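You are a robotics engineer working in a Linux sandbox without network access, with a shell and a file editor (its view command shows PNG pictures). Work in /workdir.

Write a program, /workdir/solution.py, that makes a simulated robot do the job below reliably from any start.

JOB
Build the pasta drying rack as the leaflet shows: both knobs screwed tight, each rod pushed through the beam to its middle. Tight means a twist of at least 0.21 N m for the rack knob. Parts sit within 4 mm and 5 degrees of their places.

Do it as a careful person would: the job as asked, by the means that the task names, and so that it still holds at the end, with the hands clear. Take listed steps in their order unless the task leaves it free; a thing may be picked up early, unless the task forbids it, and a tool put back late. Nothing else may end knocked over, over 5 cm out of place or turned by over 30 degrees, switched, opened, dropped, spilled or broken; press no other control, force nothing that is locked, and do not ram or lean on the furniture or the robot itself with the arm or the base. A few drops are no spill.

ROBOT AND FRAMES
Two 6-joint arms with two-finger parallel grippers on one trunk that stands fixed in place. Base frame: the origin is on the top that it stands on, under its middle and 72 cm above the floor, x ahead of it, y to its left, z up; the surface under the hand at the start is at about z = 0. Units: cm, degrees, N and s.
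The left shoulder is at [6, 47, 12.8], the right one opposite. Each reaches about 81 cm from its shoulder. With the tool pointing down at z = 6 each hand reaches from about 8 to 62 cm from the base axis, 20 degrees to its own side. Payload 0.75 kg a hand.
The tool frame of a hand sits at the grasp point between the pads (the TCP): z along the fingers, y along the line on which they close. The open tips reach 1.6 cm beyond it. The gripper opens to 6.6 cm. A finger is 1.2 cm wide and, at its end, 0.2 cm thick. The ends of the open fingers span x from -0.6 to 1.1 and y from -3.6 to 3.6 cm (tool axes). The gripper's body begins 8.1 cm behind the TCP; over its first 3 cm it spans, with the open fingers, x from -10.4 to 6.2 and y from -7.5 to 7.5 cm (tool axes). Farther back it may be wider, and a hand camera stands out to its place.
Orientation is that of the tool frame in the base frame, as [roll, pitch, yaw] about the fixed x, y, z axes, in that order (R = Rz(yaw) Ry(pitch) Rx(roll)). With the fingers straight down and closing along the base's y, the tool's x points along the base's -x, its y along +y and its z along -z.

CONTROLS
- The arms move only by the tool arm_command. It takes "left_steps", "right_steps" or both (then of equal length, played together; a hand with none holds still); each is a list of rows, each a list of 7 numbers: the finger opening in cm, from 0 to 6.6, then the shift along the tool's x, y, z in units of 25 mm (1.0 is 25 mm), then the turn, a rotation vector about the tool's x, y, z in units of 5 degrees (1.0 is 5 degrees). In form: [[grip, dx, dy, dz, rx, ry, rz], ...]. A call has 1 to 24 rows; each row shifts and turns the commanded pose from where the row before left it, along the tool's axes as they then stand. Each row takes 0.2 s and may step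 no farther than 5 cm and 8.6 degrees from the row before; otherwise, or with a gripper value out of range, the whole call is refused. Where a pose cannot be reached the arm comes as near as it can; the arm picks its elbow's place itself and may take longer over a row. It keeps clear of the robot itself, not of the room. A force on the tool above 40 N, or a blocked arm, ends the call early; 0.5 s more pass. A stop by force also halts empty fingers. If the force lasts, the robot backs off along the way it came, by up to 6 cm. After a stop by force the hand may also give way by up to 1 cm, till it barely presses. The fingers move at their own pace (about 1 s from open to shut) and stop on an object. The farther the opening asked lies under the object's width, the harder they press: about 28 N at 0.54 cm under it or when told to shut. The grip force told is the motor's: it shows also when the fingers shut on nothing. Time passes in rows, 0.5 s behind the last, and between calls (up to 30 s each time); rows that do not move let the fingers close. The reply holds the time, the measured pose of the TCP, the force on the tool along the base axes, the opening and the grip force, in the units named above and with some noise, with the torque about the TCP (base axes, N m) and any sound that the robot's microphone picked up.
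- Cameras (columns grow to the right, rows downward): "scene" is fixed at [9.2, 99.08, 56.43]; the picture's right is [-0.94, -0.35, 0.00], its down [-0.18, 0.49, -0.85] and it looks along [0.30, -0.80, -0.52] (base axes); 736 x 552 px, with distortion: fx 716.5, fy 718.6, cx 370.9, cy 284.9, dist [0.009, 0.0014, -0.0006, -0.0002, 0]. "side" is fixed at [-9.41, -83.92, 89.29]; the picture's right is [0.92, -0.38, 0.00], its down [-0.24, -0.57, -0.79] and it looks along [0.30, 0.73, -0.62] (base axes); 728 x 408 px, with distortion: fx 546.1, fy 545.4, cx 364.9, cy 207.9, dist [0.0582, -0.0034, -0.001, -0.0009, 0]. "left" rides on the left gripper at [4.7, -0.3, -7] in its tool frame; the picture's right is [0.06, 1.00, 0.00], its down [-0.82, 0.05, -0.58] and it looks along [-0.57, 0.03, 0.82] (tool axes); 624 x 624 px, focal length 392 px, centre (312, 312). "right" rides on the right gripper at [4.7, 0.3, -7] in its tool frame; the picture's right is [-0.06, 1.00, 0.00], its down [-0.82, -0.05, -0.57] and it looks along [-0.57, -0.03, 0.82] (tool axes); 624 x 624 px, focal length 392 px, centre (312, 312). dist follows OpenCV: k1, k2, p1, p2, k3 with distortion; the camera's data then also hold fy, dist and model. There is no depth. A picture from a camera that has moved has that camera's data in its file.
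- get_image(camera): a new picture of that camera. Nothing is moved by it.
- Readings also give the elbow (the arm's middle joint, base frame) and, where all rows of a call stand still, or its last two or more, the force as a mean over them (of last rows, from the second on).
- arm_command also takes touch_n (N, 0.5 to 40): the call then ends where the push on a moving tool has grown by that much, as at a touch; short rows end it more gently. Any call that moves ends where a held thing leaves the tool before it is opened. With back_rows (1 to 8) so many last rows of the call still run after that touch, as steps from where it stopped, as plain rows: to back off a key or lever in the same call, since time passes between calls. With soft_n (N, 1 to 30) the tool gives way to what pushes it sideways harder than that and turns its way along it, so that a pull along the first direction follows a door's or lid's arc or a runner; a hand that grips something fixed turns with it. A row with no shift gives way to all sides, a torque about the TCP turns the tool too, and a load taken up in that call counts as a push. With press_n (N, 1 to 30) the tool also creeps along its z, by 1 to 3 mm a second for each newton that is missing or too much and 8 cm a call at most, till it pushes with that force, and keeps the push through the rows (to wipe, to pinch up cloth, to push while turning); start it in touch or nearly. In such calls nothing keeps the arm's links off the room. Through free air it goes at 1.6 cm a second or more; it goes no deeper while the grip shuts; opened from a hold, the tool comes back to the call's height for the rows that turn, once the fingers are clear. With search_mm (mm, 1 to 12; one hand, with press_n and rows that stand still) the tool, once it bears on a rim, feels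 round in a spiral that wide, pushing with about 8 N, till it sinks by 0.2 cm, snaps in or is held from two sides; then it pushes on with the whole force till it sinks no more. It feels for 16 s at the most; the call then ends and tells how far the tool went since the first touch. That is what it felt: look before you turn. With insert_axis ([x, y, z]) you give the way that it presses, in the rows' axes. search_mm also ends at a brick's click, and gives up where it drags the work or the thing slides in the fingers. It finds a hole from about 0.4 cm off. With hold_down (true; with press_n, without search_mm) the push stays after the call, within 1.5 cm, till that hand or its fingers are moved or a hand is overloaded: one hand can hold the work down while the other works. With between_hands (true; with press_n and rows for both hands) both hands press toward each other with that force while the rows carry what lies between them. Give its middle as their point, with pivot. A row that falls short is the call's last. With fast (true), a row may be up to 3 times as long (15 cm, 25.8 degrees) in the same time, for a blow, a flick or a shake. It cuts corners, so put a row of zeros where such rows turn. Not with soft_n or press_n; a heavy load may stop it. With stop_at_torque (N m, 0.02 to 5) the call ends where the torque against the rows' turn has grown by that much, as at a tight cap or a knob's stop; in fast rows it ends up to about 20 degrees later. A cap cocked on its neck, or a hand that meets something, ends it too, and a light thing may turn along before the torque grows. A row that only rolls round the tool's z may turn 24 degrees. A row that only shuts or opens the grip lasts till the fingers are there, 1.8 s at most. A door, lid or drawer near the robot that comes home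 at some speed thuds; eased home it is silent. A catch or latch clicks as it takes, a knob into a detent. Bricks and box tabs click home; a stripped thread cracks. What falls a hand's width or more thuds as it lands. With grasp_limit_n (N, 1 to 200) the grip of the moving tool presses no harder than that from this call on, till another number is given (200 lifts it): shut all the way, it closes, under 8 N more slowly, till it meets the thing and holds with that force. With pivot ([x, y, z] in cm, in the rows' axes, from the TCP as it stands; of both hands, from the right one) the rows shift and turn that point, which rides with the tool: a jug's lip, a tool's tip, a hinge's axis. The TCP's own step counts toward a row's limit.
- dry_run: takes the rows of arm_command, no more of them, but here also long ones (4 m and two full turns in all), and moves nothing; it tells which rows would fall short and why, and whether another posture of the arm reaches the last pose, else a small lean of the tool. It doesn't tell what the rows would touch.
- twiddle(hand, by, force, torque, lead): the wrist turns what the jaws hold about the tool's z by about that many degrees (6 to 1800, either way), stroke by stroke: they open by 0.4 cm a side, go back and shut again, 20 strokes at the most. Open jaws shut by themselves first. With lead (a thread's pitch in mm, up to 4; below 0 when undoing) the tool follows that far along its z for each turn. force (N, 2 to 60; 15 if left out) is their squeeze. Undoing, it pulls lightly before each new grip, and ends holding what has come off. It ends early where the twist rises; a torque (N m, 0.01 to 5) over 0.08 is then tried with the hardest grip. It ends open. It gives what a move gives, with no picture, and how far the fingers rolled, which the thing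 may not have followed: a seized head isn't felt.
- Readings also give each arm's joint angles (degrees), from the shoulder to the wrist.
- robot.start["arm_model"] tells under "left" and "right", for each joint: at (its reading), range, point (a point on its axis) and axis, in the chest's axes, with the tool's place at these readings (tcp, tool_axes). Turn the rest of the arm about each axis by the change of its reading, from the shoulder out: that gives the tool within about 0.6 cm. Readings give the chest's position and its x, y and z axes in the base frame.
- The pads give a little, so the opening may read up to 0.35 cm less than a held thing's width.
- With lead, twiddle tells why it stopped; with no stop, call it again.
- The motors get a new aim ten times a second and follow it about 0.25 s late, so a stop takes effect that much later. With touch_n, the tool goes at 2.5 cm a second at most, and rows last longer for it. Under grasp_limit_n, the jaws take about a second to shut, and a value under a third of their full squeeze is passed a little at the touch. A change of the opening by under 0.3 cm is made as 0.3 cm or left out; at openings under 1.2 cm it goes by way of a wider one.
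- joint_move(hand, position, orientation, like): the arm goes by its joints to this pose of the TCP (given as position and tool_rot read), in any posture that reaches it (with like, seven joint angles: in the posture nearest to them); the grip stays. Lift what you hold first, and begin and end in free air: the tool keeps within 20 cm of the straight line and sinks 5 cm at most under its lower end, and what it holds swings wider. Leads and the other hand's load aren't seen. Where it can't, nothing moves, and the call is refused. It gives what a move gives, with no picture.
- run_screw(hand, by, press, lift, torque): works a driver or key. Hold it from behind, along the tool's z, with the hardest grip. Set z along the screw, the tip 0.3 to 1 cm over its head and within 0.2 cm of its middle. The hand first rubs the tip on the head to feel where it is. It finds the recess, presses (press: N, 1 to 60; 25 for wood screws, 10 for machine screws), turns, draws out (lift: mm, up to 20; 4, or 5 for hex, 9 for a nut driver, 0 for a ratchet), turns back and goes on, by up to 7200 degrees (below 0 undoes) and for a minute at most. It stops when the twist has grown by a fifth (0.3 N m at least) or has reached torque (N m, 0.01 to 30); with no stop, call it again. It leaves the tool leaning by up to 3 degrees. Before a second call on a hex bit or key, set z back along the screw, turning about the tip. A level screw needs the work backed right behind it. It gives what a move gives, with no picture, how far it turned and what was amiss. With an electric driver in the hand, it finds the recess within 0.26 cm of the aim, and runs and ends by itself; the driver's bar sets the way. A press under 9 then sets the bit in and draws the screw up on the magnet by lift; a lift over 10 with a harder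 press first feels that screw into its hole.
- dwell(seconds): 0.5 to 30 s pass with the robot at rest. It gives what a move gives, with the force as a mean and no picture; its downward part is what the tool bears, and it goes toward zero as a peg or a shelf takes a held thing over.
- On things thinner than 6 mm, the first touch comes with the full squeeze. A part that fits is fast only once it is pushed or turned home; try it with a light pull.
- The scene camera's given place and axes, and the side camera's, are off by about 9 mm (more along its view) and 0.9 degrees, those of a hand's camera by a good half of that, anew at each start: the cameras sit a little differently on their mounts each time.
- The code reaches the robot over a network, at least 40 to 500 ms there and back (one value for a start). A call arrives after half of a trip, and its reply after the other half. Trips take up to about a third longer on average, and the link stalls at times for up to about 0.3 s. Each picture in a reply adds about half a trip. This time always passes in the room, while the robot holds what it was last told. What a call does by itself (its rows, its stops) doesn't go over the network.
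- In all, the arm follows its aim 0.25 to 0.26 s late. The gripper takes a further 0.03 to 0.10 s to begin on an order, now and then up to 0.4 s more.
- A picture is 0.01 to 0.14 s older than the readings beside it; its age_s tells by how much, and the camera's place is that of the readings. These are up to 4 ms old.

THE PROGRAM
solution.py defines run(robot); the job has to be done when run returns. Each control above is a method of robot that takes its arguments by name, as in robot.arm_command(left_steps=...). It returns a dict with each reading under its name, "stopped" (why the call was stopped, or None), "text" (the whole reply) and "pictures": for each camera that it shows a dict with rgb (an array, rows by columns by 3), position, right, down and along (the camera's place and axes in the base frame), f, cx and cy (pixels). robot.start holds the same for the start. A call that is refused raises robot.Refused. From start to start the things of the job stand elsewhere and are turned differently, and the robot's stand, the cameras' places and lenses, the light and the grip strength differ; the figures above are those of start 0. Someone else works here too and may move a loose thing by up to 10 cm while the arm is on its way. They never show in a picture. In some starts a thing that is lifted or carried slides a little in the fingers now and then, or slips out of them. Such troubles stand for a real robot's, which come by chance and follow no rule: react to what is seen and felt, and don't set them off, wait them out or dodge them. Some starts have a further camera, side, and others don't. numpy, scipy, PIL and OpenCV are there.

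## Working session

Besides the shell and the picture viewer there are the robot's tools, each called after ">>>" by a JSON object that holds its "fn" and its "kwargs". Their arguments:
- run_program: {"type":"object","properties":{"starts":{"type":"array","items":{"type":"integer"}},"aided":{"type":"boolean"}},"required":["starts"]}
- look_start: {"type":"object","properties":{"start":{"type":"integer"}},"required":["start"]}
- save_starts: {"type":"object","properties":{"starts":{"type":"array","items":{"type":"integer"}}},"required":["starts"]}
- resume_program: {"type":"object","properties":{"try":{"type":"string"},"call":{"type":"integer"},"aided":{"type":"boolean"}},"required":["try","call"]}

Start 0 reads:
t: 0.0
left_position: [32.1, 39.45, 34.52]
left_tool_rot: [179.8, -0.6, -179.9]
left_force: [-0.8, 0.2, 0.0]
left_wrist_torque: [0.01, 0.01, -0.04]
left_width: 6.61
left_grasp_force: 0.1
left_joint angles: [16.1, -12.1, 0.0, 80.4, 0.0, 112.4, 16.2]
left_elbow: [5.51, 47.08, 43.4]
right_position: [28.91, 0.4, 21.54]
right_tool_rot: [-179.2, -0.4, -179.7]
right_force: [-0.2, -0.1, -0.6]
right_wrist_torque: [0.01, -0.01, -0.04]
right_width: 6.61
right_grasp_force: 0.0
right_joint angles: [64.2, 44.4, 0.0, 23.2, 0.1, 113.3, 63.9]
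right_elbow: [17.0, -24.3, 30.1]
chest position: [-0.0, -0.01, 12.8]
chest axes: [[1.0, 0.0, 0.0], [0.0, 1.0, 0.0], [0.0, 0.0, 1.0]]
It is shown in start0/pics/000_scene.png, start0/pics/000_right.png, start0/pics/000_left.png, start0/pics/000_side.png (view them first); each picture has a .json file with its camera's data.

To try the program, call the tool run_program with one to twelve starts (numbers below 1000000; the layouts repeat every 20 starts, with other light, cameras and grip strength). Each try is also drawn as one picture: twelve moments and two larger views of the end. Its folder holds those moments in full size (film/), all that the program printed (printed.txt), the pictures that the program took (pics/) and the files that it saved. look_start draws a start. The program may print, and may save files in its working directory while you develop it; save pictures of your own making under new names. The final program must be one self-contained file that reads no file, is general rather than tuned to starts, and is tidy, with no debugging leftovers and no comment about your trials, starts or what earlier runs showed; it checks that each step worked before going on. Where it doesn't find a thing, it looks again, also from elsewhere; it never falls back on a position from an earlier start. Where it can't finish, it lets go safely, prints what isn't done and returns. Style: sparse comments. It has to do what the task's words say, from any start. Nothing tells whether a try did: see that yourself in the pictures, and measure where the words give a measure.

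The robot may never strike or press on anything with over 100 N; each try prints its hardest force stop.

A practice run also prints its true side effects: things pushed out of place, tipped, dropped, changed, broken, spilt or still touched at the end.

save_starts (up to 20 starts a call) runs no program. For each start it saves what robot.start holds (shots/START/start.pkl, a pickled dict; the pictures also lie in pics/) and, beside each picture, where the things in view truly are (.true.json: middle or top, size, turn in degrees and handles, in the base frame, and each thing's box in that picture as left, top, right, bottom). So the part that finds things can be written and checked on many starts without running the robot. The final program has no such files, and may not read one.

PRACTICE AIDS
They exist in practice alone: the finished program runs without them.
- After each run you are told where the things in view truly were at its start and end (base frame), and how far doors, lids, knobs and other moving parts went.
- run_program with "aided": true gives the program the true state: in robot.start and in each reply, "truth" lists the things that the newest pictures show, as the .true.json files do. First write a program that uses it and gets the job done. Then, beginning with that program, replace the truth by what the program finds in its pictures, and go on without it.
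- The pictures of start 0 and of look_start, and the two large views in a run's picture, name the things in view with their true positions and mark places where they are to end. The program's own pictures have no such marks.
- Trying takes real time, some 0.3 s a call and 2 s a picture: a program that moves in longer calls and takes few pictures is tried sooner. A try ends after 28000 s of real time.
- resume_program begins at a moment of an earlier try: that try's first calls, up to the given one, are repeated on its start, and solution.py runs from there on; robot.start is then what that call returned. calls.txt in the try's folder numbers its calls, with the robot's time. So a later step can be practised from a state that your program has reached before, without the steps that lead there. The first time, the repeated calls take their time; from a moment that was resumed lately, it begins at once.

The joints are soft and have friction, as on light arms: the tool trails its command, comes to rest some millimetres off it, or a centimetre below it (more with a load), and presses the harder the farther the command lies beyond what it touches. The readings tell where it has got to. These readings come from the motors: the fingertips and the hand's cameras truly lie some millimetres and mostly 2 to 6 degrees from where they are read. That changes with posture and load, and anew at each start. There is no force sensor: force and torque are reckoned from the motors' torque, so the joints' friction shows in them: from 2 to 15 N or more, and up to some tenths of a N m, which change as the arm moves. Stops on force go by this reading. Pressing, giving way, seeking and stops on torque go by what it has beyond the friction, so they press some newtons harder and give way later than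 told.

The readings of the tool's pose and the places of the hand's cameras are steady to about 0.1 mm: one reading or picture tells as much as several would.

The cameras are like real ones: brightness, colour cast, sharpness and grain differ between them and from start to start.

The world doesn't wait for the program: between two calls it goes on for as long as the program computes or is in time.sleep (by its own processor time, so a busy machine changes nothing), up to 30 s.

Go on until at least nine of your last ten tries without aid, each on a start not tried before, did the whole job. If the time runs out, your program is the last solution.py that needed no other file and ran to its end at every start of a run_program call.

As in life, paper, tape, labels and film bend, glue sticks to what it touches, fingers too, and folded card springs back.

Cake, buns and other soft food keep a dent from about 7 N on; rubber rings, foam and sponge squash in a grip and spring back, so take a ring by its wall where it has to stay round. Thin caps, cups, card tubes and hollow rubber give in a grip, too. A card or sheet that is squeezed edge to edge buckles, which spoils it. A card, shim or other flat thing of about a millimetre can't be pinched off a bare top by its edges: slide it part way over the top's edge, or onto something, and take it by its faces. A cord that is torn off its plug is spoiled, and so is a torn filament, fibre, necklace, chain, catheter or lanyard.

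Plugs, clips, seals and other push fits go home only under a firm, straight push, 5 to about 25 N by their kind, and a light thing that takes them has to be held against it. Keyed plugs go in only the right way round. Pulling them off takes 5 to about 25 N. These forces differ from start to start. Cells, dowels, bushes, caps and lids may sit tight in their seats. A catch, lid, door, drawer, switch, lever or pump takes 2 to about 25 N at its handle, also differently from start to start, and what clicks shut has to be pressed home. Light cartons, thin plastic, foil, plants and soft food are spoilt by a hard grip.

```bash
cd /workdir; ls -laR . | head -50; cat start0/pics/*.json; nproc; free -g; python3 -c "import cv2, scipy, numpy; print(cv2.__version__, scipy.__version__, numpy.__version__)"; pip list 2>/dev/null
```

```text
.:
total 16
drwxr-xr-x  4 agent agent 4096 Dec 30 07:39 .
drwxr-xr-x 22 root  root  4096 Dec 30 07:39 ..
drwxr-xr-x  2 agent agent 4096 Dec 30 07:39 pics
drwxr-xr-x  3 agent agent 4096 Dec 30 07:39 start0

./pics:
total 8
drwxr-xr-x 2 agent agent 4096 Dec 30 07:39 .
drwxr-xr-x 4 agent agent 4096 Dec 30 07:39 ..

./start0:
total 12
drwxr-xr-x 3 agent agent 4096 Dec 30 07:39 .
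drwxr-xr-x 4 agent agent 4096 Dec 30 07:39 ..
drwxr-xr-x 2 agent agent 4096 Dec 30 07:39 pics

./start0/pics:
total 2100
drwxr-xr-x 2 agent agent   4096 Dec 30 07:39 .
drwxr-xr-x 3 agent agent   4096 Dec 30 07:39 ..
-rw-r--r-- 1 agent agent    192 Jan  1  1970 000_left.json
-rw-r--r-- 1 agent agent 484685 Jan  1  1970 000_left.png
-rw-r--r-- 1 agent agent    195 Jan  1  1970 000_right.json
-rw-r--r-- 1 agent agent 529248 Jan  1  1970 000_right.png
-rw-r--r-- 1 agent agent    271 Jan  1  1970 000_scene.json
-rw-r--r-- 1 agent agent 622362 Jan  1  1970 000_scene.png
-rw-r--r-- 1 agent agent    273 Jan  1  1970 000_side.json
-rw-r--r-- 1 agent agent 479330 Jan  1  1970 000_side.png
{"position": [27.44, 39.13, 41.52], "right": [-0.063, 0.998, 0.0029], "down": [0.8224, 0.0502, 0.5666], "along": [0.5653, 0.0382, -0.824], "f": 392.0, "cx": 312.0, "cy": 312.0, "age_s": 0.041}{"position": [24.33, 0.72, 28.58], "right": [0.0537, 0.9985, -0.0147], "down": [0.821, -0.0357, 0.5698], "along": [0.5684, -0.0426, -0.8216], "f": 392.0, "cx": 312.0, "cy": 312.0, "age_s": 0.044}{"position": [9.2, 99.08, 56.43], "right": [-0.9374, -0.3483, 0.0], "down": [-0.181, 0.4871, -0.8544], "along": [0.2976, -0.8009, -0.5197], "f": 716.5, "cx": 370.9, "cy": 284.9, "fy": 718.6, "dist": [0.009, 0.0014, -0.0006, -0.0002, 0], "model": "radial", "age_s": 0.026}{"position": [-9.41, -83.92, 89.29], "right": [0.923, -0.3847, 0.0], "down": [-0.2378, -0.5704, -0.7862], "along": [0.3025, 0.7257, -0.618], "f": 546.1, "cx": 364.9, "cy": 207.9, "fy": 545.4, "dist": [0.0582, -0.0034, -0.001, -0.0009, 0], "model": "radial", "age_s": 0.044}2
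               total        used        free      shared  buff/cache   available
Mem:               3           0           3           0           0           3
Swap:              0           0           0
4.12.0 1.16.1 2.3.5
```

View /workdir/start0/pics/000_scene.png

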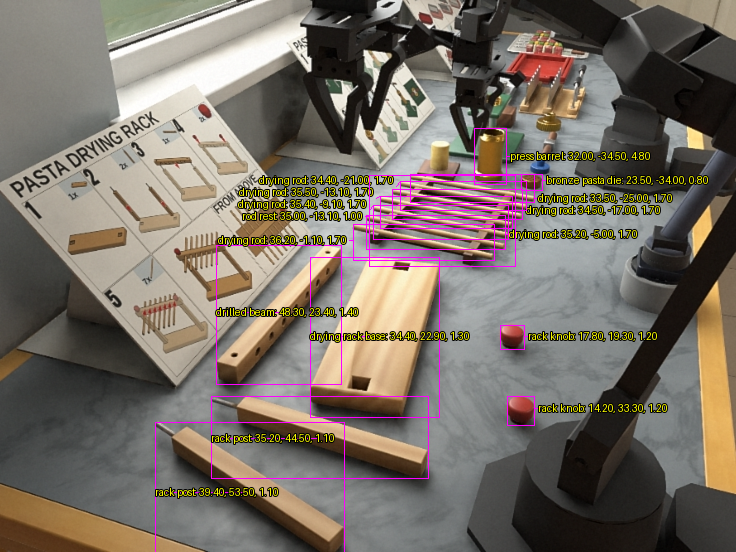

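View /workdir/start0/pics/000_right.png

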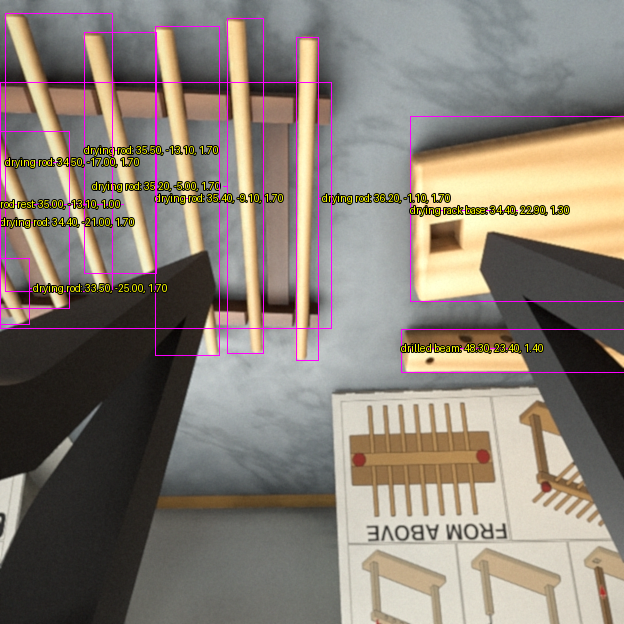

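View /workdir/start0/pics/000_left.png

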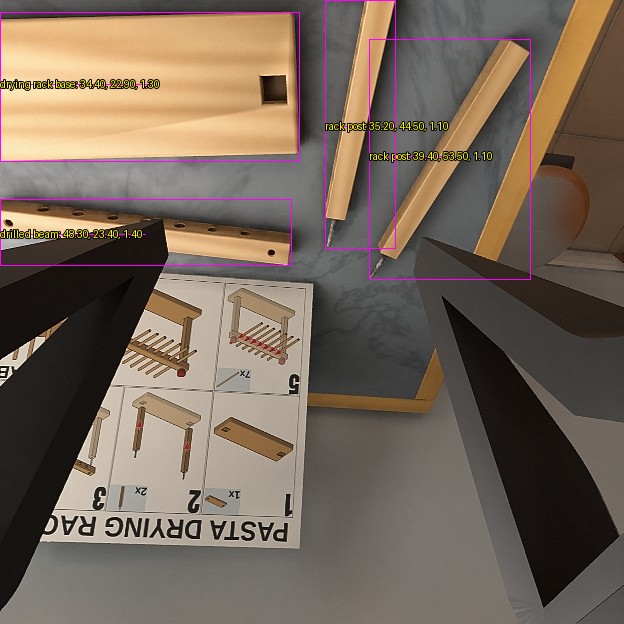

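View /workdir/start0/pics/000_side.png

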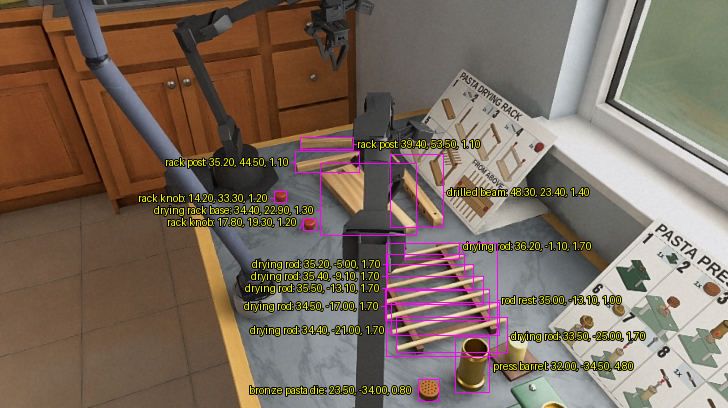

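>>> {"fn": "save_starts", "kwargs": {"starts": [0,1,2,3,4,5,6,7,8,9,10,11,12,13,14,15,16,17,18,19]}}

```text
shots/0: start.pkl, pics/000_scene.true.json, pics/000_right.true.json, pics/000_left.true.json, pics/000_side.true.json
shots/1: start.pkl, pics/000_scene.true.json, pics/000_right.true.json, pics/000_left.true.json, pics/000_side.true.json
shots/2: start.pkl, pics/000_scene.true.json, pics/000_right.true.json, pics/000_left.true.json, pics/000_side.true.json
shots/3: start.pkl, pics/000_scene.true.json, pics/000_right.true.json, pics/000_left.true.json, pics/000_side.true.json
shots/4: start.pkl, pics/000_scene.true.json, pics/000_right.true.json, pics/000_left.true.json, pics/000_side.true.json
shots/5: start.pkl, pics/000_scene.true.json, pics/000_right.true.json, pics/000_left.true.json, pics/000_side.true.json
shots/6: start.pkl, pics/000_scene.true.json, pics/000_right.true.json, pics/000_left.true.json, pics/000_side.true.json
shots/7: start.pkl, pics/000_scene.true.json, pics/000_right.true.json, pics/000_left.true.json, pics/000_side.true.json
shots/8: start.pkl, pics/000_scene.true.json, pics/000_right.true.json, pics/000_left.true.json, pics/000_side.true.json
shots/9: start.pkl, pics/000_scene.true.json, pics/000_right.true.json, pics/000_left.true.json, pics/000_side.true.json
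shots/10: start.pkl, pics/000_scene.true.json, pics/000_right.true.json, pics/000_left.true.json, pics/000_side.true.json
shots/11: start.pkl, pics/000_scene.true.json, pics/000_right.true.json, pics/000_left.true.json, pics/000_side.true.json
shots/12: start.pkl, pics/000_scene.true.json, pics/000_right.true.json, pics/000_left.true.json, pics/000_side.true.json
shots/13: start.pkl, pics/000_scene.true.json, pics/000_right.true.json, pics/000_left.true.json, pics/000_side.true.json
shots/14: start.pkl, pics/000_scene.true.json, pics/000_right.true.json, pics/000_left.true.json, pics/000_side.true.json
shots/15: start.pkl, pics/000_scene.true.json, pics/000_right.true.json, pics/000_left.true.json, pics/000_side.true.json
shots/16: start.pkl, pics/000_scene.true.json, pics/000_right.true.json, pics/000_left.true.json, pics/000_side.true.json
shots/17: start.pkl, pics/000_scene.true.json, pics/000_right.true.json, pics/000_left.true.json, pics/000_side.true.json
shots/18: start.pkl, pics/000_scene.true.json, pics/000_right.true.json, pics/000_left.true.json, pics/000_side.true.json
shots/19: start.pkl, pics/000_scene.true.json, pics/000_right.true.json, pics/000_left.true.json, pics/000_side.true.json
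```

```bash
cd /workdir; ls -R shots/0 shots/1; cat shots/0/pics/000_scene.true.json; echo; python3 -c "
import pickle
d=pickle.load(open('shots/0/start.pkl','rb'))
for k,v in d.items():
    if k=='pictures':
        for c,p in v.items(): print(c,{a:(b if a!='rgb' else b.shape) for a,b in p.items()})
    else: print(k,repr(v))
"
```

```text
shots/0:
pics
start.pkl

shots/0/pics:
000_left.json
000_left.png
000_left.true.json
000_right.json
000_right.png
000_right.true.json
000_scene.json
000_scene.png
000_scene.true.json
000_side.json
000_side.png
000_side.true.json

shots/1:
pics
start.pkl

shots/1/pics:
000_left.json
000_left.png
000_left.true.json
000_right.json
000_right.png
000_right.true.json
000_scene.json
000_scene.png
000_scene.true.json
000_side.json
000_side.png
000_side.true.json
{"time_s": 0.0, "things": [{"name": "drying rack base", "centre": [34.4, 22.9, 1.3], "size": [32.0, 11.0, 2.6], "yaw": -83.0, "tilt": 0, "foot_top_z": [0.0, 2.6], "box": [310, 257, 439, 417]}, {"name": "drilled beam", "centre": [48.3, 23.4, 1.4], "size": [32.0, 2.8, 2.8], "yaw": -91.0, "tilt": 0, "foot_top_z": [0.0, 2.8], "box": [216, 245, 341, 384]}, {"name": "rack post", "centre": [39.4, 53.5, 1.1], "size": [2.2, 2.2, 25.9], "yaw": -108.0, "tilt": 90, "foot_top_z": [0.0, 2.2], "box": [155, 422, 344, 558]}, {"name": "rack post", "centre": [35.2, 44.5, 1.1], "size": [2.2, 2.2, 25.9], "yaw": -93.0, "tilt": 90, "foot_top_z": [0.0, 2.2], "box": [211, 396, 428, 478]}, {"name": "drying rod", "centre": [36.2, -1.1, 1.7], "size": [1.0, 24.0, 1.0], "yaw": -94.0, "tilt": 11, "foot_top_z": [1.1, 2.3], "box": [353, 224, 494, 260]}, {"name": "drying rod", "centre": [35.2, -5.0, 1.7], "size": [1.0, 24.0, 1.0], "yaw": -94.0, "tilt": 11, "foot_top_z": [1.1, 2.3], "box": [366, 215, 505, 249]}, {"name":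 "drying rod", "centre": [35.4, -9.1, 1.7], "size": [1.0, 24.0, 1.0], "yaw": -94.0, "tilt": 11, "foot_top_z": [1.1, 2.3], "box": [373, 205, 508, 239]}, {"name": "drying rod", "centre": [35.5, -13.1, 1.7], "size": [1.0, 24.0, 1.0], "yaw": -94.0, "tilt": 11, "foot_top_z": [1.1, 2.3], "box": [380, 196, 512, 228]}, {"name": "drying rod", "centre": [34.5, -17.0, 1.7], "size": [1.0, 24.0, 1.0], "yaw": -94.0, "tilt": 11, "foot_top_z": [1.1, 2.3], "box": [392, 189, 522, 219]}, {"name": "drying rod", "centre": [34.4, -21.0, 1.7], "size": [1.0, 24.0, 1.0], "yaw": -94.0, "tilt": 11, "foot_top_z": [1.1, 2.3], "box": [400, 181, 526, 210]}, {"name": "drying rod", "centre": [33.5, -25.0, 1.7], "size": [1.0, 24.0, 1.0], "yaw": -94.0, "tilt": 11, "foot_top_z": [1.1, 2.3], "box": [410, 174, 534, 202]}, {"name": "rack knob", "centre": [17.8, 19.3, 1.2], "size": [3.0, 3.0, 2.4], "yaw": 52.0, "tilt": 0, "foot_top_z": [0.0, 2.4], "box": [500, 325, 524, 349]}, {"name": "rack knob", "centre": [14.2, 33.3, 1.2], "size": [3.0, 3.0, 2.4], "yaw": 30.0, "tilt": 0, "foot_top_z": [0.0, 2.4], "box": [507, 396, 534, 425]}, {"name": "rod rest", "centre": [35.0, -13.1, 1.0], "size": [27.0, 17.4, 1.9], "yaw": -94.0, "tilt": 0, "foot_top_z": [0.0, 1.9], "box": [369, 175, 515, 266]}, {"name": "press barrel", "centre": [32.0, -34.5, 4.8], "size": [5.4, 5.4, 9.5], "yaw": -90.0, "tilt": 0, "foot_top_z": [0.0, 9.5], "box": [474, 128, 506, 184]}, {"name": "bronze pasta die", "centre": [23.5, -34.0, 0.8], "size": [3.8, 3.8, 1.6], "yaw": 0.0, "tilt": 0, "foot_top_z": [0.0, 1.6], "box": [521, 174, 542, 190]}]}
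stopped None
text 't: 0.0\nleft_position: [32.1, 39.45, 34.52]\nleft_tool_rot: [179.8, -0.6, -179.9]\nleft_force: [-0.8, 0.2, 0.0]\nleft_wrist_torque: [0.01, 0.01, -0.04]\nleft_width: 6.61\nleft_grasp_force: 0.1\nleft_joint angles: [16.1, -12.1, 0.0, 80.4, 0.0, 112.4, 16.2]\nleft_elbow: [5.51, 47.08, 43.4]\nright_position: [28.91, 0.4, 21.54]\nright_tool_rot: [-179.2, -0.4, -179.7]\nright_force: [-0.2, -0.1, -0.6]\nright_wrist_torque: [0.01, -0.01, -0.04]\nright_width: 6.61\nright_grasp_force: 0.0\nright_joint angles: [64.2, 44.4, 0.0, 23.2, 0.1, 113.3, 63.9]\nright_elbow: [17.0, -24.3, 30.1]\nchest position: [-0.0, -0.01, 12.8]\nchest axes: [[1.0, 0.0, 0.0], [0.0, 1.0, 0.0], [0.0, 0.0, 1.0]]'
t 0.0
left_position [32.1, 39.45, 34.52]
left_tool_rot [179.8, -0.6, -179.9]
left_force [-0.8, 0.2, 0.0]
left_wrist_torque [0.01, 0.01, -0.04]
left_width 6.61
left_grasp_force 0.1
left_joint angles [16.1, -12.1, 0.0, 80.4, 0.0, 112.4, 16.2]
left_elbow [5.51, 47.08, 43.4]
right_position [28.91, 0.4, 21.54]
right_tool_rot [-179.2, -0.4, -179.7]
right_force [-0.2, -0.1, -0.6]
right_wrist_torque [0.01, -0.01, -0.04]
right_width 6.61
right_grasp_force 0.0
right_joint angles [64.2, 44.4, 0.0, 23.2, 0.1, 113.3, 63.9]
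right_elbow [17.0, -24.3, 30.1]
chest position [-0.0, -0.01, 12.8]
chest axes [[1.0, 0.0, 0.0], [0.0, 1.0, 0.0], [0.0, 0.0, 1.0]]
scene {'position': array([ 9.2 , 99.08, 56.43]), 'right': array([-0.9374, -0.3483,  0.    ]), 'down': array([-0.181 ,  0.4871, -0.8544]), 'along': array([ 0.2976, -0.8009, -0.5197]), 'f': 716.5, 'cx': 370.9, 'cy': 284.9, 'fy': 718.6, 'dist': array([ 0.009 ,  0.0014, -0.0006, -0.0002,  0.    ]), 'model': 'radial', 'age_s': 0.026, 'rgb': (552, 736, 3)}
right {'position': array([24.33,  0.72, 28.58]), 'right': array([ 0.0537,  0.9985, -0.0147]), 'down': array([ 0.821 , -0.0357,  0.5698]), 'along': array([ 0.5684, -0.0426, -0.8216]), 'f': 392.0, 'cx': 312.0, 'cy': 312.0, 'age_s': 0.044, 'rgb': (624, 624, 3)}
left {'position': array([27.44, 39.13, 41.52]), 'right': array([-0.063 ,  0.998 ,  0.0029]), 'down': array([0.8224, 0.0502, 0.5666]), 'along': array([ 0.5653,  0.0382, -0.824 ]), 'f': 392.0, 'cx': 312.0, 'cy': 312.0, 'age_s': 0.041, 'rgb': (624, 624, 3)}
side {'position': array([ -9.41, -83.92,  89.29]), 'right': array([ 0.923 , -0.3847,  0.    ]), 'down': array([-0.2378, -0.5704, -0.7862]), 'along': array([ 0.3025,  0.7257, -0.618 ]), 'f': 546.1, 'cx': 364.9, 'cy': 207.9, 'fy': 545.4, 'dist': array([ 0.0582, -0.0034, -0.001 , -0.0009,  0.    ]), 'model': 'radial', 'age_s': 0.044, 'rgb': (408, 728, 3)}
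arm_model {'left': {'at': [16.15, -12.14, 0.0, 80.43, 0.01, 112.37, 16.2], 'range': [[-175.0, 175.0], [-104.0, 70.0], [0.0, 0.0], [2.0, 178.0], [-175.0, 175.0], [-105.0, 126.0], [-175.0, 175.0]], 'point': [[6.0, 47.0, -4.8], [6.0, 47.0, 0.0], [6.0, 47.0, 0.0], [5.53, 47.14, 30.58], [23.38, 41.97, 37.98], [32.31, 39.38, 41.68], [32.19, 39.42, 31.21]], 'axis': [[0.0, 0.0, -1.0], [0.2781, 0.9605, 0.0], [0.0, 0.0, 0.0], [0.2781, 0.9605, 0.0], [-0.8924, 0.2584, -0.3699], [0.2782, 0.9605, -0.0001], [0.011, -0.0031, 0.9999]], 'slides': [False, False, False, False, False, False, False], 'tcp': [32.09, 39.44, 21.71], 'tool_axes': [[-0.9999, -0.0017, 0.0102], [-0.0016, 1.0, 0.0031], [-0.0102, 0.0031, -0.9999]]}, 'right': {'at': [64.18, 44.37, 0.0, 23.22, 0.07, 113.3, 63.91], 'range': [[-175.0, 175.0], [-104.0, 70.0], [0.0, 0.0], [2.0, 178.0], [-175.0, 175.0], [-105.0, 126.0], [-175.0, 175.0]], 'point': [[6.0, -47.0, -4.8], [6.0, -47.0, 0.0], [6.0, -47.0, 0.0], [16.99, -24.28, 17.28], [25.04, -7.64, 24.91], [29.07, 0.68, 28.72], [28.99, 0.54, 18.25]], 'axis': [[0.0, 0.0, 1.0], [-0.9002, 0.4355, 0.0], [0.0, 0.0, 0.0], [-0.9002, 0.4355, 0.0], [0.4026, 0.8322, 0.3813], [-0.9004, 0.4351, 0.0011], [-0.0077, -0.0134, -0.9999]], 'slides': [False, False, False, False, False, False, False], 'tcp': [28.92, 0.41, 8.75], 'tool_axes': [[-1.0, -0.0044, 0.007], [-0.0045, 0.9999, -0.0134], [-0.0069, -0.0134, -0.9999]]}}
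```

```bash
cd /workdir; python3 -c "
import json,glob,pickle
for s in range(20):
    th={}
    for f in glob.glob(f'shots/{s}/pics/*.true.json'):
        for t in json.load(open(f))['things']:
            th[(t['name'],tuple(t['centre']))]=t
    d=pickle.load(open(f'shots/{s}/start.pkl','rb'))
    print('== start',s,list(d['pictures']), d['left_position'], d['right_position'], d['arm_model']['left']['point'][0], d['arm_model']['right']['point'][0], d['chest position'], d['pictures']['scene']['position'])
    rods=[]
    for k in sorted(th):
        t=th[k]
        if t['name']=='drying rod': rods.append(t['centre'][:2]); continue
        print('   ',t['name'],t['centre'],t['size'],t['yaw'],t['tilt'])
    print('    rods',rods)
"
```

```text
== start 0 ['scene', 'right', 'left', 'side'] [32.1, 39.45, 34.52] [28.91, 0.4, 21.54] [6.0, 47.0, -4.8] [6.0, -47.0, -4.8] [-0.0, -0.01, 12.8] [ 9.2  99.08 56.43]
    bronze pasta die [23.5, -34.0, 0.8] [3.8, 3.8, 1.6] 0.0 0
    drilled beam [48.3, 23.4, 1.4] [32.0, 2.8, 2.8] -91.0 0
    drying rack base [34.4, 22.9, 1.3] [32.0, 11.0, 2.6] -83.0 0
    press barrel [32.0, -34.5, 4.8] [5.4, 5.4, 9.5] -90.0 0
    rack knob [14.2, 33.3, 1.2] [3.0, 3.0, 2.4] 30.0 0
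    rack knob [17.8, 19.3, 1.2] [3.0, 3.0, 2.4] 52.0 0
    rack post [35.2, 44.5, 1.1] [2.2, 2.2, 25.9] -93.0 90
    rack post [39.4, 53.5, 1.1] [2.2, 2.2, 25.9] -108.0 90
    rod rest [35.0, -13.1, 1.0] [27.0, 17.4, 1.9] -94.0 0
    rods [[33.5, -25.0], [34.4, -21.0], [34.5, -17.0], [35.2, -5.0], [35.4, -9.1], [35.5, -13.1], [36.2, -1.1]]
== start 1 ['scene', 'right', 'left', 'side'] [28.92, 30.29, 33.37] [39.56, -46.99, 20.35] [6.0, 47.0, -4.8] [6.0, -47.0, -4.8] [0.01, -0.02, 12.8] [-27.26 -73.41  41.27]
    drilled beam [47.6, 35.5, 1.4] [32.0, 2.8, 2.8] -92.0 0
    drying rack base [36.1, 35.0, 1.3] [32.0, 11.0, 2.6] -92.0 0
    pasta press stand [36.0, -41.0, 5.5] [17.0, 14.0, 11.0] -90.0 0
    press handle [23.0, -45.0, 1.0] [14.0, 2.2, 1.9] -90.0 0
    rack knob [19.3, 26.6, 1.2] [3.0, 3.0, 2.4] 83.0 0
    rack knob [21.5, 41.0, 1.2] [3.0, 3.0, 2.4] -57.0 0
    rack post [26.9, 62.8, 1.1] [2.2, 2.2, 25.9] -79.0 90
    rack post [35.0, 54.2, 1.1] [2.2, 2.2, 25.9] -90.0 90
    spindle holder [36.0, -58.0, 1.8] [6.0, 6.0, 3.6] -90.0 0
    rods [[31.7, -14.0], [32.9, -10.2], [33.4, -6.2], [34.8, -2.4], [35.1, 1.6], [35.3, 5.6], [36.7, 9.4]]
== start 2 ['scene', 'right', 'left', 'side'] [31.09, 16.71, 26.77] [34.77, -5.82, 21.53] [6.0, 47.0, -4.8] [6.0, -47.0, -4.8] [0.0, 0.0, 12.8] [ 33.59 -81.    51.93]
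    drilled beam [45.9, 9.3, 1.4] [32.0, 2.8, 2.8] -94.0 0
    drying rack base [33.2, 10.2, 1.3] [32.0, 11.0, 2.6] -94.0 0
    drying rack leaflet [64.1, 19.8, 11.8] [42.0, 23.5, 23.6] -88.0 0
    press barrel [32.0, -44.5, 4.8] [5.4, 5.4, 9.5] -90.0 0
    rack knob [12.3, 21.0, 1.2] [3.0, 3.0, 2.4] 174.0 0
    rack knob [23.0, 13.1, 1.2] [3.0, 3.0, 2.4] -98.0 0
    rack post [29.5, 33.2, 1.1] [2.2, 2.2, 25.9] -96.0 90
    rack post [34.0, 41.8, 1.1] [2.2, 2.2, 25.9] -95.0 90
    rod rest [30.0, -22.5, 1.0] [27.0, 17.4, 1.9] -97.0 0
    rods [[28.0, -34.2], [29.0, -30.3], [29.3, -26.3], [30.5, -22.4], [30.7, -18.4], [30.7, -14.4], [31.9, -10.5]]
== start 3 ['scene', 'right', 'left', 'side'] [29.23, 19.96, 28.56] [28.5, -4.47, 24.61] [6.0, 47.0, -4.8] [6.0, -47.0, -4.8] [0.02, -0.0, 12.79] [  74.09 -109.59   55.99]
    drilled beam [45.9, 9.9, 1.4] [32.0, 2.8, 2.8] -86.0 0
    drying rack base [35.4, 11.5, 1.3] [32.0, 11.0, 2.6] -93.0 0
    drying rack leaflet [63.3, 9.7, 11.8] [42.0, 23.5, 23.6] -91.0 0
    press barrel [32.0, -44.5, 4.8] [5.4, 5.4, 9.5] -90.0 0
    rack knob [12.1, 13.2, 1.2] [3.0, 3.0, 2.4] 132.0 0
    rack knob [24.7, 20.9, 1.2] [3.0, 3.0, 2.4] 83.0 0
    rack post [28.4, 33.2, 1.1] [2.2, 2.2, 25.9] -83.0 90
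    rack post [38.2, 43.8, 1.1] [2.2, 2.2, 25.9] -99.0 90
    rod rest [29.3, -22.4, 1.0] [27.0, 17.4, 1.9] -98.0 0
    rods [[27.1, -34.1], [28.2, -30.2], [28.5, -26.2], [29.8, -22.3], [29.9, -18.3], [30.0, -14.3], [31.2, -10.4]]
== start 4 ['scene', 'right', 'left', 'side'] [30.79, 17.26, 25.81] [34.74, -6.46, 21.69] [6.0, 47.0, -4.8] [6.0, -47.0, -4.8] [0.0, 0.01, 12.81] [ 3.69 93.06 35.55]
    drilled beam [46.5, 13.3, 1.4] [32.0, 2.8, 2.8] -85.0 0
    drying rack base [35.1, 12.7, 1.3] [32.0, 11.0, 2.6] 87.0 0
    drying rack leaflet [64.0, 10.3, 11.8] [42.0, 23.5, 23.6] -86.0 0
    press barrel [32.0, -44.5, 4.8] [5.4, 5.4, 9.5] -90.0 0
    rack knob [20.9, 4.5, 1.2] [3.0, 3.0, 2.4] -61.0 0
    rack knob [22.9, 13.5, 1.2] [3.0, 3.0, 2.4] 108.0 0
    rack post [33.7, 33.4, 1.1] [2.2, 2.2, 25.9] -85.0 90
    rack post [41.0, 43.9, 1.1] [2.2, 2.2, 25.9] -93.0 90
    rod rest [36.0, -20.9, 1.0] [27.0, 17.4, 1.9] -83.0 0
    rods [[34.7, -12.9], [34.9, -8.9], [35.7, -16.8], [36.3, -24.8], [36.5, -20.8], [36.9, -32.8], [36.9, -28.8]]
== start 5 ['scene', 'right', 'left', 'side'] [35.27, 30.09, 26.11] [28.73, -2.89, 23.76] [6.0, 47.0, -4.8] [6.0, -47.0, -4.8] [-0.02, -0.0, 12.79] [ 6.19 99.41 44.04]
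    drilled beam [43.8, 16.1, 1.4] [32.0, 2.8, 2.8] 84.0 0
    drying rack base [31.9, 17.5, 1.3] [32.0, 11.0, 2.6] -94.0 0
    drying rack leaflet [62.8, 11.8, 11.8] [42.0, 23.5, 23.6] -94.0 0
    press barrel [32.0, -39.5, 4.8] [5.4, 5.4, 9.5] -90.0 0
    rack knob [15.5, 21.3, 1.2] [3.0, 3.0, 2.4] 102.0 0
    rack knob [19.3, 8.9, 1.2] [3.0, 3.0, 2.4] -29.0 0
    rack post [34.2, 37.5, 1.1] [2.2, 2.2, 25.9] -90.0 90
    rack post [43.7, 48.8, 1.1] [2.2, 2.2, 25.9] -100.0 90
    rod rest [30.0, -17.4, 1.0] [27.0, 17.4, 1.9] -93.0 0
    rods [[29.0, -29.3], [29.7, -25.3], [29.7, -21.3], [30.0, -9.3], [30.3, -13.4], [30.5, -17.4], [30.9, -5.4]]
== start 6 ['scene', 'right', 'left', 'side'] [27.96, 31.19, 34.19] [28.87, -0.21, 21.5] [6.0, 47.0, -4.8] [6.0, -47.0, -4.8] [0.0, -0.02, 12.81] [-35.01 -49.21  54.82]
    bronze pasta die [23.5, -34.0, 0.8] [3.8, 3.8, 1.6] 0.0 0
    drilled beam [45.6, 23.8, 1.4] [32.0, 2.8, 2.8] 89.0 0
    drying rack base [34.2, 22.9, 1.3] [32.0, 11.0, 2.6] -89.0 0
    press barrel [32.0, -34.5, 4.8] [5.4, 5.4, 9.5] -90.0 0
    rack knob [11.6, 17.6, 1.2] [3.0, 3.0, 2.4] 37.0 0
    rack knob [23.6, 27.4, 1.2] [3.0, 3.0, 2.4] 158.0 0
    rack post [29.9, 51.5, 1.1] [2.2, 2.2, 25.9] -103.0 90
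    rack post [35.8, 43.6, 1.1] [2.2, 2.2, 25.9] -89.0 90
    rod rest [21.1, -14.2, 1.0] [27.0, 17.4, 1.9] -80.0 0
    rods [[19.3, -6.4], [19.3, -2.3], [20.5, -10.2], [21.6, -18.1], [21.6, -14.1], [22.5, -22.0], [22.7, -26.1]]
== start 7 ['scene', 'right', 'left', 'side'] [34.45, 29.33, 27.87] [34.45, -7.54, 21.55] [6.0, 47.0, -4.8] [6.0, -47.0, -4.8] [0.0, 0.0, 12.8] [11.27 92.73 33.91]
    drilled beam [44.0, 13.8, 1.4] [32.0, 2.8, 2.8] -90.0 0
    drying rack base [33.2, 14.2, 1.3] [32.0, 11.0, 2.6] -83.0 0
    drying rack leaflet [62.6, 8.6, 11.8] [42.0, 23.5, 23.6] -94.0 0
    press barrel [32.0, -44.5, 4.8] [5.4, 5.4, 9.5] -90.0 0
    rack knob [14.2, 4.9, 1.2] [3.0, 3.0, 2.4] -27.0 0
    rack knob [20.7, 22.2, 1.2] [3.0, 3.0, 2.4] -24.0 0
    rack post [34.0, 33.8, 1.1] [2.2, 2.2, 25.9] -90.0 90
    rack post [35.2, 40.2, 1.1] [2.2, 2.2, 25.9] -92.0 90
    rod rest [24.4, -18.6, 1.0] [27.0, 17.4, 1.9] -96.0 0
    rods [[22.6, -30.4], [23.5, -26.4], [23.7, -22.4], [24.8, -10.5], [24.9, -18.5], [24.9, -14.5], [25.9, -6.6]]
== start 8 ['scene', 'right', 'left', 'side'] [30.92, 44.17, 33.03] [39.58, -46.95, 20.33] [6.0, 47.0, -4.8] [6.0, -47.0, -4.8] [0.01, -0.0, 12.8] [14.53 96.93 49.45]
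    drilled beam [45.5, 22.0, 1.4] [32.0, 2.8, 2.8] -89.0 0
    drying rack base [34.9, 24.8, 1.3] [32.0, 11.0, 2.6] -84.0 0
    pasta dough [42.0, -34.0, 3.5] [3.5, 3.5, 5.0] 0.0 0
    pasta press stand [36.0, -51.0, 5.5] [17.0, 14.0, 11.0] -90.0 0
    press barrel [32.0, -34.5, 4.8] [5.4, 5.4, 9.5] -90.0 0
    rack knob [9.2, 21.4, 1.2] [3.0, 3.0, 2.4] -14.0 0
    rack knob [15.6, 33.1, 1.2] [3.0, 3.0, 2.4] -147.0 0
    rack post [32.3, 44.9, 1.1] [2.2, 2.2, 25.9] -88.0 90
    rack post [44.1, 49.2, 1.1] [2.2, 2.2, 25.9] -89.0 90
    rods [[28.8, -23.4], [30.1, -19.5], [30.6, -15.5], [32.0, -11.7], [32.4, -7.7], [32.6, -3.7], [34.1, 0.1]]
== start 9 ['scene', 'right', 'left', 'side'] [42.01, 28.73, 21.73] [34.06, -8.86, 21.59] [6.0, 47.0, -4.8] [6.0, -47.0, -4.8] [-0.01, -0.01, 12.79] [ 9.95 87.4  36.69]
    drilled beam [48.3, 6.0, 1.4] [32.0, 2.8, 2.8] -93.0 0
    drying rack base [31.8, 14.7, 1.3] [32.0, 11.0, 2.6] -90.0 0
    drying rack leaflet [65.1, 13.0, 11.8] [42.0, 23.5, 23.6] -88.0 0
    press barrel [32.0, -44.5, 4.8] [5.4, 5.4, 9.5] -90.0 0
    rack knob [17.0, 2.6, 1.2] [3.0, 3.0, 2.4] -137.0 0
    rack knob [21.6, 13.9, 1.2] [3.0, 3.0, 2.4] 126.0 0
    rack post [30.2, 39.8, 1.1] [2.2, 2.2, 25.9] -96.0 90
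    rack post [35.5, 34.7, 1.1] [2.2, 2.2, 25.9] -90.0 90
    rod rest [30.8, -21.6, 1.0] [27.0, 17.4, 1.9] -91.0 0
    rods [[30.1, -33.5], [30.5, -25.5], [30.6, -13.5], [30.7, -29.5], [31.0, -17.5], [31.3, -21.5], [31.4, -9.5]]
== start 10 ['scene', 'right', 'left', 'side'] [29.22, 19.93, 28.33] [34.31, -8.1, 21.56] [6.0, 47.0, -4.8] [6.0, -47.0, -4.8] [0.0, -0.0, 12.8] [-53.64  93.46  56.62]
    drilled beam [42.5, 15.0, 1.4] [32.0, 2.8, 2.8] -99.0 0
    drying rack base [30.2, 13.4, 1.3] [32.0, 11.0, 2.6] -87.0 0
    drying rack leaflet [64.9, 10.2, 11.8] [42.0, 23.5, 23.6] -91.0 0
    press barrel [32.0, -44.5, 4.8] [5.4, 5.4, 9.5] -90.0 0
    rack knob [16.9, 26.0, 1.2] [3.0, 3.0, 2.4] -145.0 0
    rack knob [18.7, 18.0, 1.2] [3.0, 3.0, 2.4] 74.0 0
    rack post [27.0, 41.3, 1.1] [2.2, 2.2, 25.9] -82.0 90
    rack post [34.3, 34.4, 1.1] [2.2, 2.2, 25.9] -90.0 90
    rod rest [24.3, -22.1, 1.0] [27.0, 17.4, 1.9] -104.0 0
    rods [[20.9, -33.5], [22.3, -29.7], [23.1, -25.8], [24.8, -22.1], [25.4, -18.1], [25.9, -14.1], [27.6, -10.4]]
== start 11 ['scene', 'right', 'left', 'side'] [35.78, 21.52, 21.72] [33.09, -12.1, 21.65] [6.0, 47.0, -4.8] [6.0, -47.0, -4.8] [0.01, 0.01, 12.81] [-35.74 -58.74  46.19]
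    drilled beam [44.6, 8.7, 1.4] [32.0, 2.8, 2.8] -82.0 0
    drying rack base [31.4, 11.8, 1.3] [32.0, 11.0, 2.6] -88.0 0
    drying rack leaflet [63.8, 14.1, 11.8] [42.0, 23.5, 23.6] -96.0 0
    press barrel [32.0, -44.5, 4.8] [5.4, 5.4, 9.5] -90.0 0
    rack knob [10.8, 15.8, 1.2] [3.0, 3.0, 2.4] -3.0 0
    rack knob [19.7, 12.5, 1.2] [3.0, 3.0, 2.4] 156.0 0
    rack post [27.9, 33.6, 1.1] [2.2, 2.2, 25.9] -94.0 90
    rack post [36.2, 44.0, 1.1] [2.2, 2.2, 25.9] -77.0 90
    rod rest [25.0, -20.9, 1.0] [27.0, 17.4, 1.9] -100.0 0
    rods [[22.5, -32.6], [23.7, -28.7], [24.2, -24.7], [25.6, -20.9], [25.9, -16.9], [26.1, -12.9], [27.5, -9.1]]
== start 12 ['scene', 'right', 'left', 'side'] [29.11, 37.9, 27.88] [39.61, -47.06, 20.39] [6.0, 47.0, -4.8] [6.0, -47.0, -4.8] [0.01, 0.0, 12.79] [ 38.88 139.43  39.97]
    drilled beam [41.4, 22.9, 1.4] [32.0, 2.8, 2.8] -92.0 0
    drying rack base [30.5, 20.1, 1.3] [32.0, 11.0, 2.6] -90.0 0
    pasta dough [37.0, -34.0, 3.5] [3.5, 3.5, 5.0] 0.0 0
    pasta press stand [31.0, -51.0, 5.5] [17.0, 14.0, 11.0] -90.0 0
    press barrel [27.0, -34.5, 4.8] [5.4, 5.4, 9.5] -90.0 0
    rack knob [15.9, 28.0, 1.2] [3.0, 3.0, 2.4] -59.0 0
    rack knob [21.2, 36.7, 1.2] [3.0, 3.0, 2.4] -53.0 0
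    rack post [28.7, 52.6, 1.1] [2.2, 2.2, 25.9] -109.0 90
    rack post [30.2, 43.5, 1.1] [2.2, 2.2, 25.9] -91.0 90
    rods [[25.1, -6.6], [25.3, -26.6], [25.5, -18.6], [25.6, -10.6], [25.7, -2.6], [25.8, -22.6], [26.1, -14.6]]
== start 13 ['scene', 'right', 'left', 'side'] [41.43, 29.94, 21.67] [28.27, -5.7, 26.59] [6.0, 47.0, -4.8] [6.0, -47.0, -4.8] [0.01, 0.02, 12.8] [-51.11  98.61  60.8 ]
    drilled beam [44.6, 16.0, 1.4] [32.0, 2.8, 2.8] -83.0 0
    drying rack base [30.6, 11.3, 1.3] [32.0, 11.0, 2.6] -97.0 0
    drying rack leaflet [63.7, 7.9, 11.8] [42.0, 23.5, 23.6] -92.0 0
    press barrel [32.0, -44.5, 4.8] [5.4, 5.4, 9.5] -90.0 0
    rack knob [18.2, 18.8, 1.2] [3.0, 3.0, 2.4] -1.0 0
    rack knob [28.1, 48.7, 1.2] [3.0, 3.0, 2.4] -149.0 0
    rack post [35.5, 34.7, 1.1] [2.2, 2.2, 25.9] -90.0 90
    rack post [39.8, 39.4, 1.1] [2.2, 2.2, 25.9] -93.0 90
    rod rest [25.8, -24.0, 1.0] [27.0, 17.4, 1.9] -90.0 0
    rods [[25.2, -35.9], [25.5, -15.9], [25.6, -27.9], [25.8, -31.9], [26.0, -19.9], [26.2, -11.9], [26.3, -23.9]]
== start 14 ['scene', 'right', 'left', 'side'] [28.41, 30.76, 34.09] [28.84, -0.72, 21.54] [6.0, 47.0, -4.8] [6.0, -47.0, -4.8] [0.01, 0.0, 12.8] [ 53.54 -72.37  31.79]
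    bronze pasta die [23.5, -34.0, 0.8] [3.8, 3.8, 1.6] 0.0 0
    drilled beam [46.0, 16.8, 1.4] [32.0, 2.8, 2.8] -93.0 0
    drying rack base [36.1, 21.1, 1.3] [32.0, 11.0, 2.6] -88.0 0
    press barrel [32.0, -34.5, 4.8] [5.4, 5.4, 9.5] -90.0 0
    rack knob [18.5, 33.2, 1.2] [3.0, 3.0, 2.4] 3.0 0
    rack knob [23.9, 24.4, 1.2] [3.0, 3.0, 2.4] -100.0 0
    rack post [27.2, 54.8, 1.1] [2.2, 2.2, 25.9] -87.0 90
    rack post [33.0, 48.7, 1.1] [2.2, 2.2, 25.9] -89.0 90
    rod rest [23.8, -14.7, 1.0] [27.0, 17.4, 1.9] -95.0 0
    rods [[22.2, -26.5], [23.1, -22.6], [23.3, -18.6], [24.2, -6.6], [24.3, -14.7], [24.3, -10.6], [25.2, -2.7]]
== start 15 ['scene', 'right', 'left', 'side'] [29.72, 19.18, 27.9] [35.18, -3.41, 21.5] [6.0, 47.0, -4.8] [6.0, -47.0, -4.8] [-0.01, 0.02, 12.8] [-34.28 115.79  61.38]
    drilled beam [47.1, 19.0, 1.4] [32.0, 2.8, 2.8] -84.0 0
    drying rack base [32.2, 18.9, 1.3] [32.0, 11.0, 2.6] -82.0 0
    pasta dough [42.0, -39.0, 3.5] [3.5, 3.5, 5.0] 0.0 0
    press barrel [32.0, -39.5, 4.8] [5.4, 5.4, 9.5] -90.0 0
    rack knob [13.5, 19.0, 1.2] [3.0, 3.0, 2.4] 34.0 0
    rack knob [18.2, 5.9, 1.2] [3.0, 3.0, 2.4] -105.0 0
    rack post [34.0, 39.3, 1.1] [2.2, 2.2, 25.9] -94.0 90
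    rack post [42.4, 48.7, 1.1] [2.2, 2.2, 25.9] -105.0 90
    rod rest [31.8, -16.8, 1.0] [27.0, 17.4, 1.9] -72.0 0
    rods [[28.3, -5.2], [28.9, -9.2], [30.6, -12.9], [32.3, -16.6], [32.8, -20.6], [34.3, -24.3], [35.0, -28.3]]
== start 16 ['scene', 'right', 'left', 'side'] [28.19, 21.36, 29.11] [34.06, -9.09, 21.57] [6.0, 47.0, -4.8] [6.0, -47.0, -4.8] [-0.0, 0.01, 12.79] [ 21.82 128.91  42.99]
    drilled beam [45.7, 14.3, 1.4] [32.0, 2.8, 2.8] -91.0 0
    drying rack base [35.6, 13.0, 1.3] [32.0, 11.0, 2.6] -88.0 0
    pasta dough [42.0, -44.0, 3.5] [3.5, 3.5, 5.0] 0.0 0
    press barrel [32.0, -44.5, 4.8] [5.4, 5.4, 9.5] -90.0 0
    rack knob [13.9, 6.6, 1.2] [3.0, 3.0, 2.4] -32.0 0
    rack knob [23.9, 25.5, 1.2] [3.0, 3.0, 2.4] 43.0 0
    rack post [32.8, 36.4, 1.1] [2.2, 2.2, 25.9] -92.0 90
    rack post [33.3, 43.6, 1.1] [2.2, 2.2, 25.9] -78.0 90
    rod rest [31.1, -21.8, 1.0] [27.0, 17.4, 1.9] -102.0 0
    rods [[28.1, -33.4], [29.4, -29.6], [30.1, -25.6], [31.6, -21.9], [32.1, -17.9], [32.5, -13.8], [34.0, -10.1]]
== start 17 ['scene', 'right', 'left', 'side'] [28.28, 21.22, 31.58] [33.91, -9.73, 24.38] [6.0, 47.0, -4.8] [6.0, -47.0, -4.8] [0.01, 0.0, 12.8] [19.18 95.78 51.64]
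    drilled beam [46.5, 15.9, 1.4] [32.0, 2.8, 2.8] -96.0 0
    drying rack base [33.9, 15.9, 1.3] [32.0, 11.0, 2.6] -88.0 0
    pasta dough [42.0, -39.0, 3.5] [3.5, 3.5, 5.0] 0.0 0
    press barrel [32.0, -39.5, 4.8] [5.4, 5.4, 9.5] -90.0 0
    rack knob [8.8, 24.2, 1.2] [3.0, 3.0, 2.4] -92.0 0
    rack knob [23.7, 0.4, 1.2] [3.0, 3.0, 2.4] 132.0 0
    rack post [27.1, 39.1, 1.1] [2.2, 2.2, 25.9] -89.0 90
    rack post [33.6, 48.2, 1.1] [2.2, 2.2, 25.9] -99.0 90
    rod rest [36.4, -18.3, 1.0] [27.0, 17.4, 1.9] -99.0 0
    rods [[34.1, -30.0], [35.2, -26.1], [35.6, -22.1], [36.9, -18.3], [37.1, -14.2], [37.2, -10.2], [38.5, -6.4]]
== start 18 ['scene', 'right', 'left', 'side'] [26.26, 37.58, 32.69] [39.55, -47.0, 20.34] [6.0, 47.0, -4.8] [6.0, -47.0, -4.8] [-0.01, -0.0, 12.79] [-47.73 -98.27  59.2 ]
    drilled beam [45.1, 33.5, 1.4] [32.0, 2.8, 2.8] -90.0 0
    drying rack base [35.4, 30.7, 1.3] [32.0, 11.0, 2.6] -87.0 0
    pasta press stand [36.0, -41.0, 5.5] [17.0, 14.0, 11.0] -90.0 0
    press handle [23.0, -45.0, 1.0] [14.0, 2.2, 1.9] -90.0 0
    rack knob [23.0, 24.8, 1.2] [3.0, 3.0, 2.4] 51.0 0
    rack knob [24.3, 34.4, 1.2] [3.0, 3.0, 2.4] -40.0 0
    rack post [24.0, 61.7, 1.1] [2.2, 2.2, 25.9] -79.0 90
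    rack post [33.5, 53.0, 1.1] [2.2, 2.2, 25.9] -87.0 90
    spindle holder [36.0, -58.0, 1.8] [6.0, 6.0, 3.6] -90.0 0
    rods [[31.8, -13.9], [32.6, -9.9], [32.7, -5.9], [33.5, 6.1], [33.7, 2.0], [33.8, -2.0], [34.6, 10.0]]
== start 19 ['scene', 'right', 'left', 'side'] [31.88, 15.1, 21.69] [33.84, -10.01, 21.61] [6.0, 47.0, -4.8] [6.0, -47.0, -4.8] [-0.01, 0.0, 12.81] [-31.14 -50.93  55.52]
    drilled beam [44.0, 15.5, 1.4] [32.0, 2.8, 2.8] 93.0 0
    drying rack base [30.4, 10.6, 1.3] [32.0, 11.0, 2.6] -87.0 0
    drying rack leaflet [62.5, 16.7, 11.8] [42.0, 23.5, 23.6] -90.0 0
    press barrel [32.0, -44.5, 4.8] [5.4, 5.4, 9.5] -90.0 0
    rack knob [14.3, 9.1, 1.2] [3.0, 3.0, 2.4] -62.0 0
    rack knob [20.2, -4.7, 1.2] [3.0, 3.0, 2.4] -108.0 0
    rack post [30.8, 43.7, 1.1] [2.2, 2.2, 25.9] -70.0 90
    rack post [35.5, 34.7, 1.1] [2.2, 2.2, 25.9] -90.0 90
    rod rest [35.3, -21.1, 1.0] [27.0, 17.4, 1.9] -89.0 0
    rods [[34.7, -13.0], [35.1, -33.0], [35.2, -25.0], [35.3, -17.0], [35.3, -9.0], [35.5, -29.0], [35.8, -21.0]]
```

```bash
cd /workdir; python3 -c "
import cv2,numpy as np
for g in range(2):
    ims=[]
    for s in range(g*10,g*10+10):
        im=cv2.imread(f'shots/{s}/pics/000_scene.png'); im=cv2.resize(im,(560,420)); cv2.putText(im,str(s),(5,30),0,1,(0,0,255),2); ims.append(im)
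    ims+= [np.zeros_like(im)]*2
    cv2.imwrite(f'pics/scenes{g}.png',np.vstack([np.hstack(ims[i*3:i*3+3]) for i in range(4)]))
"
```

```text
(no output)
```

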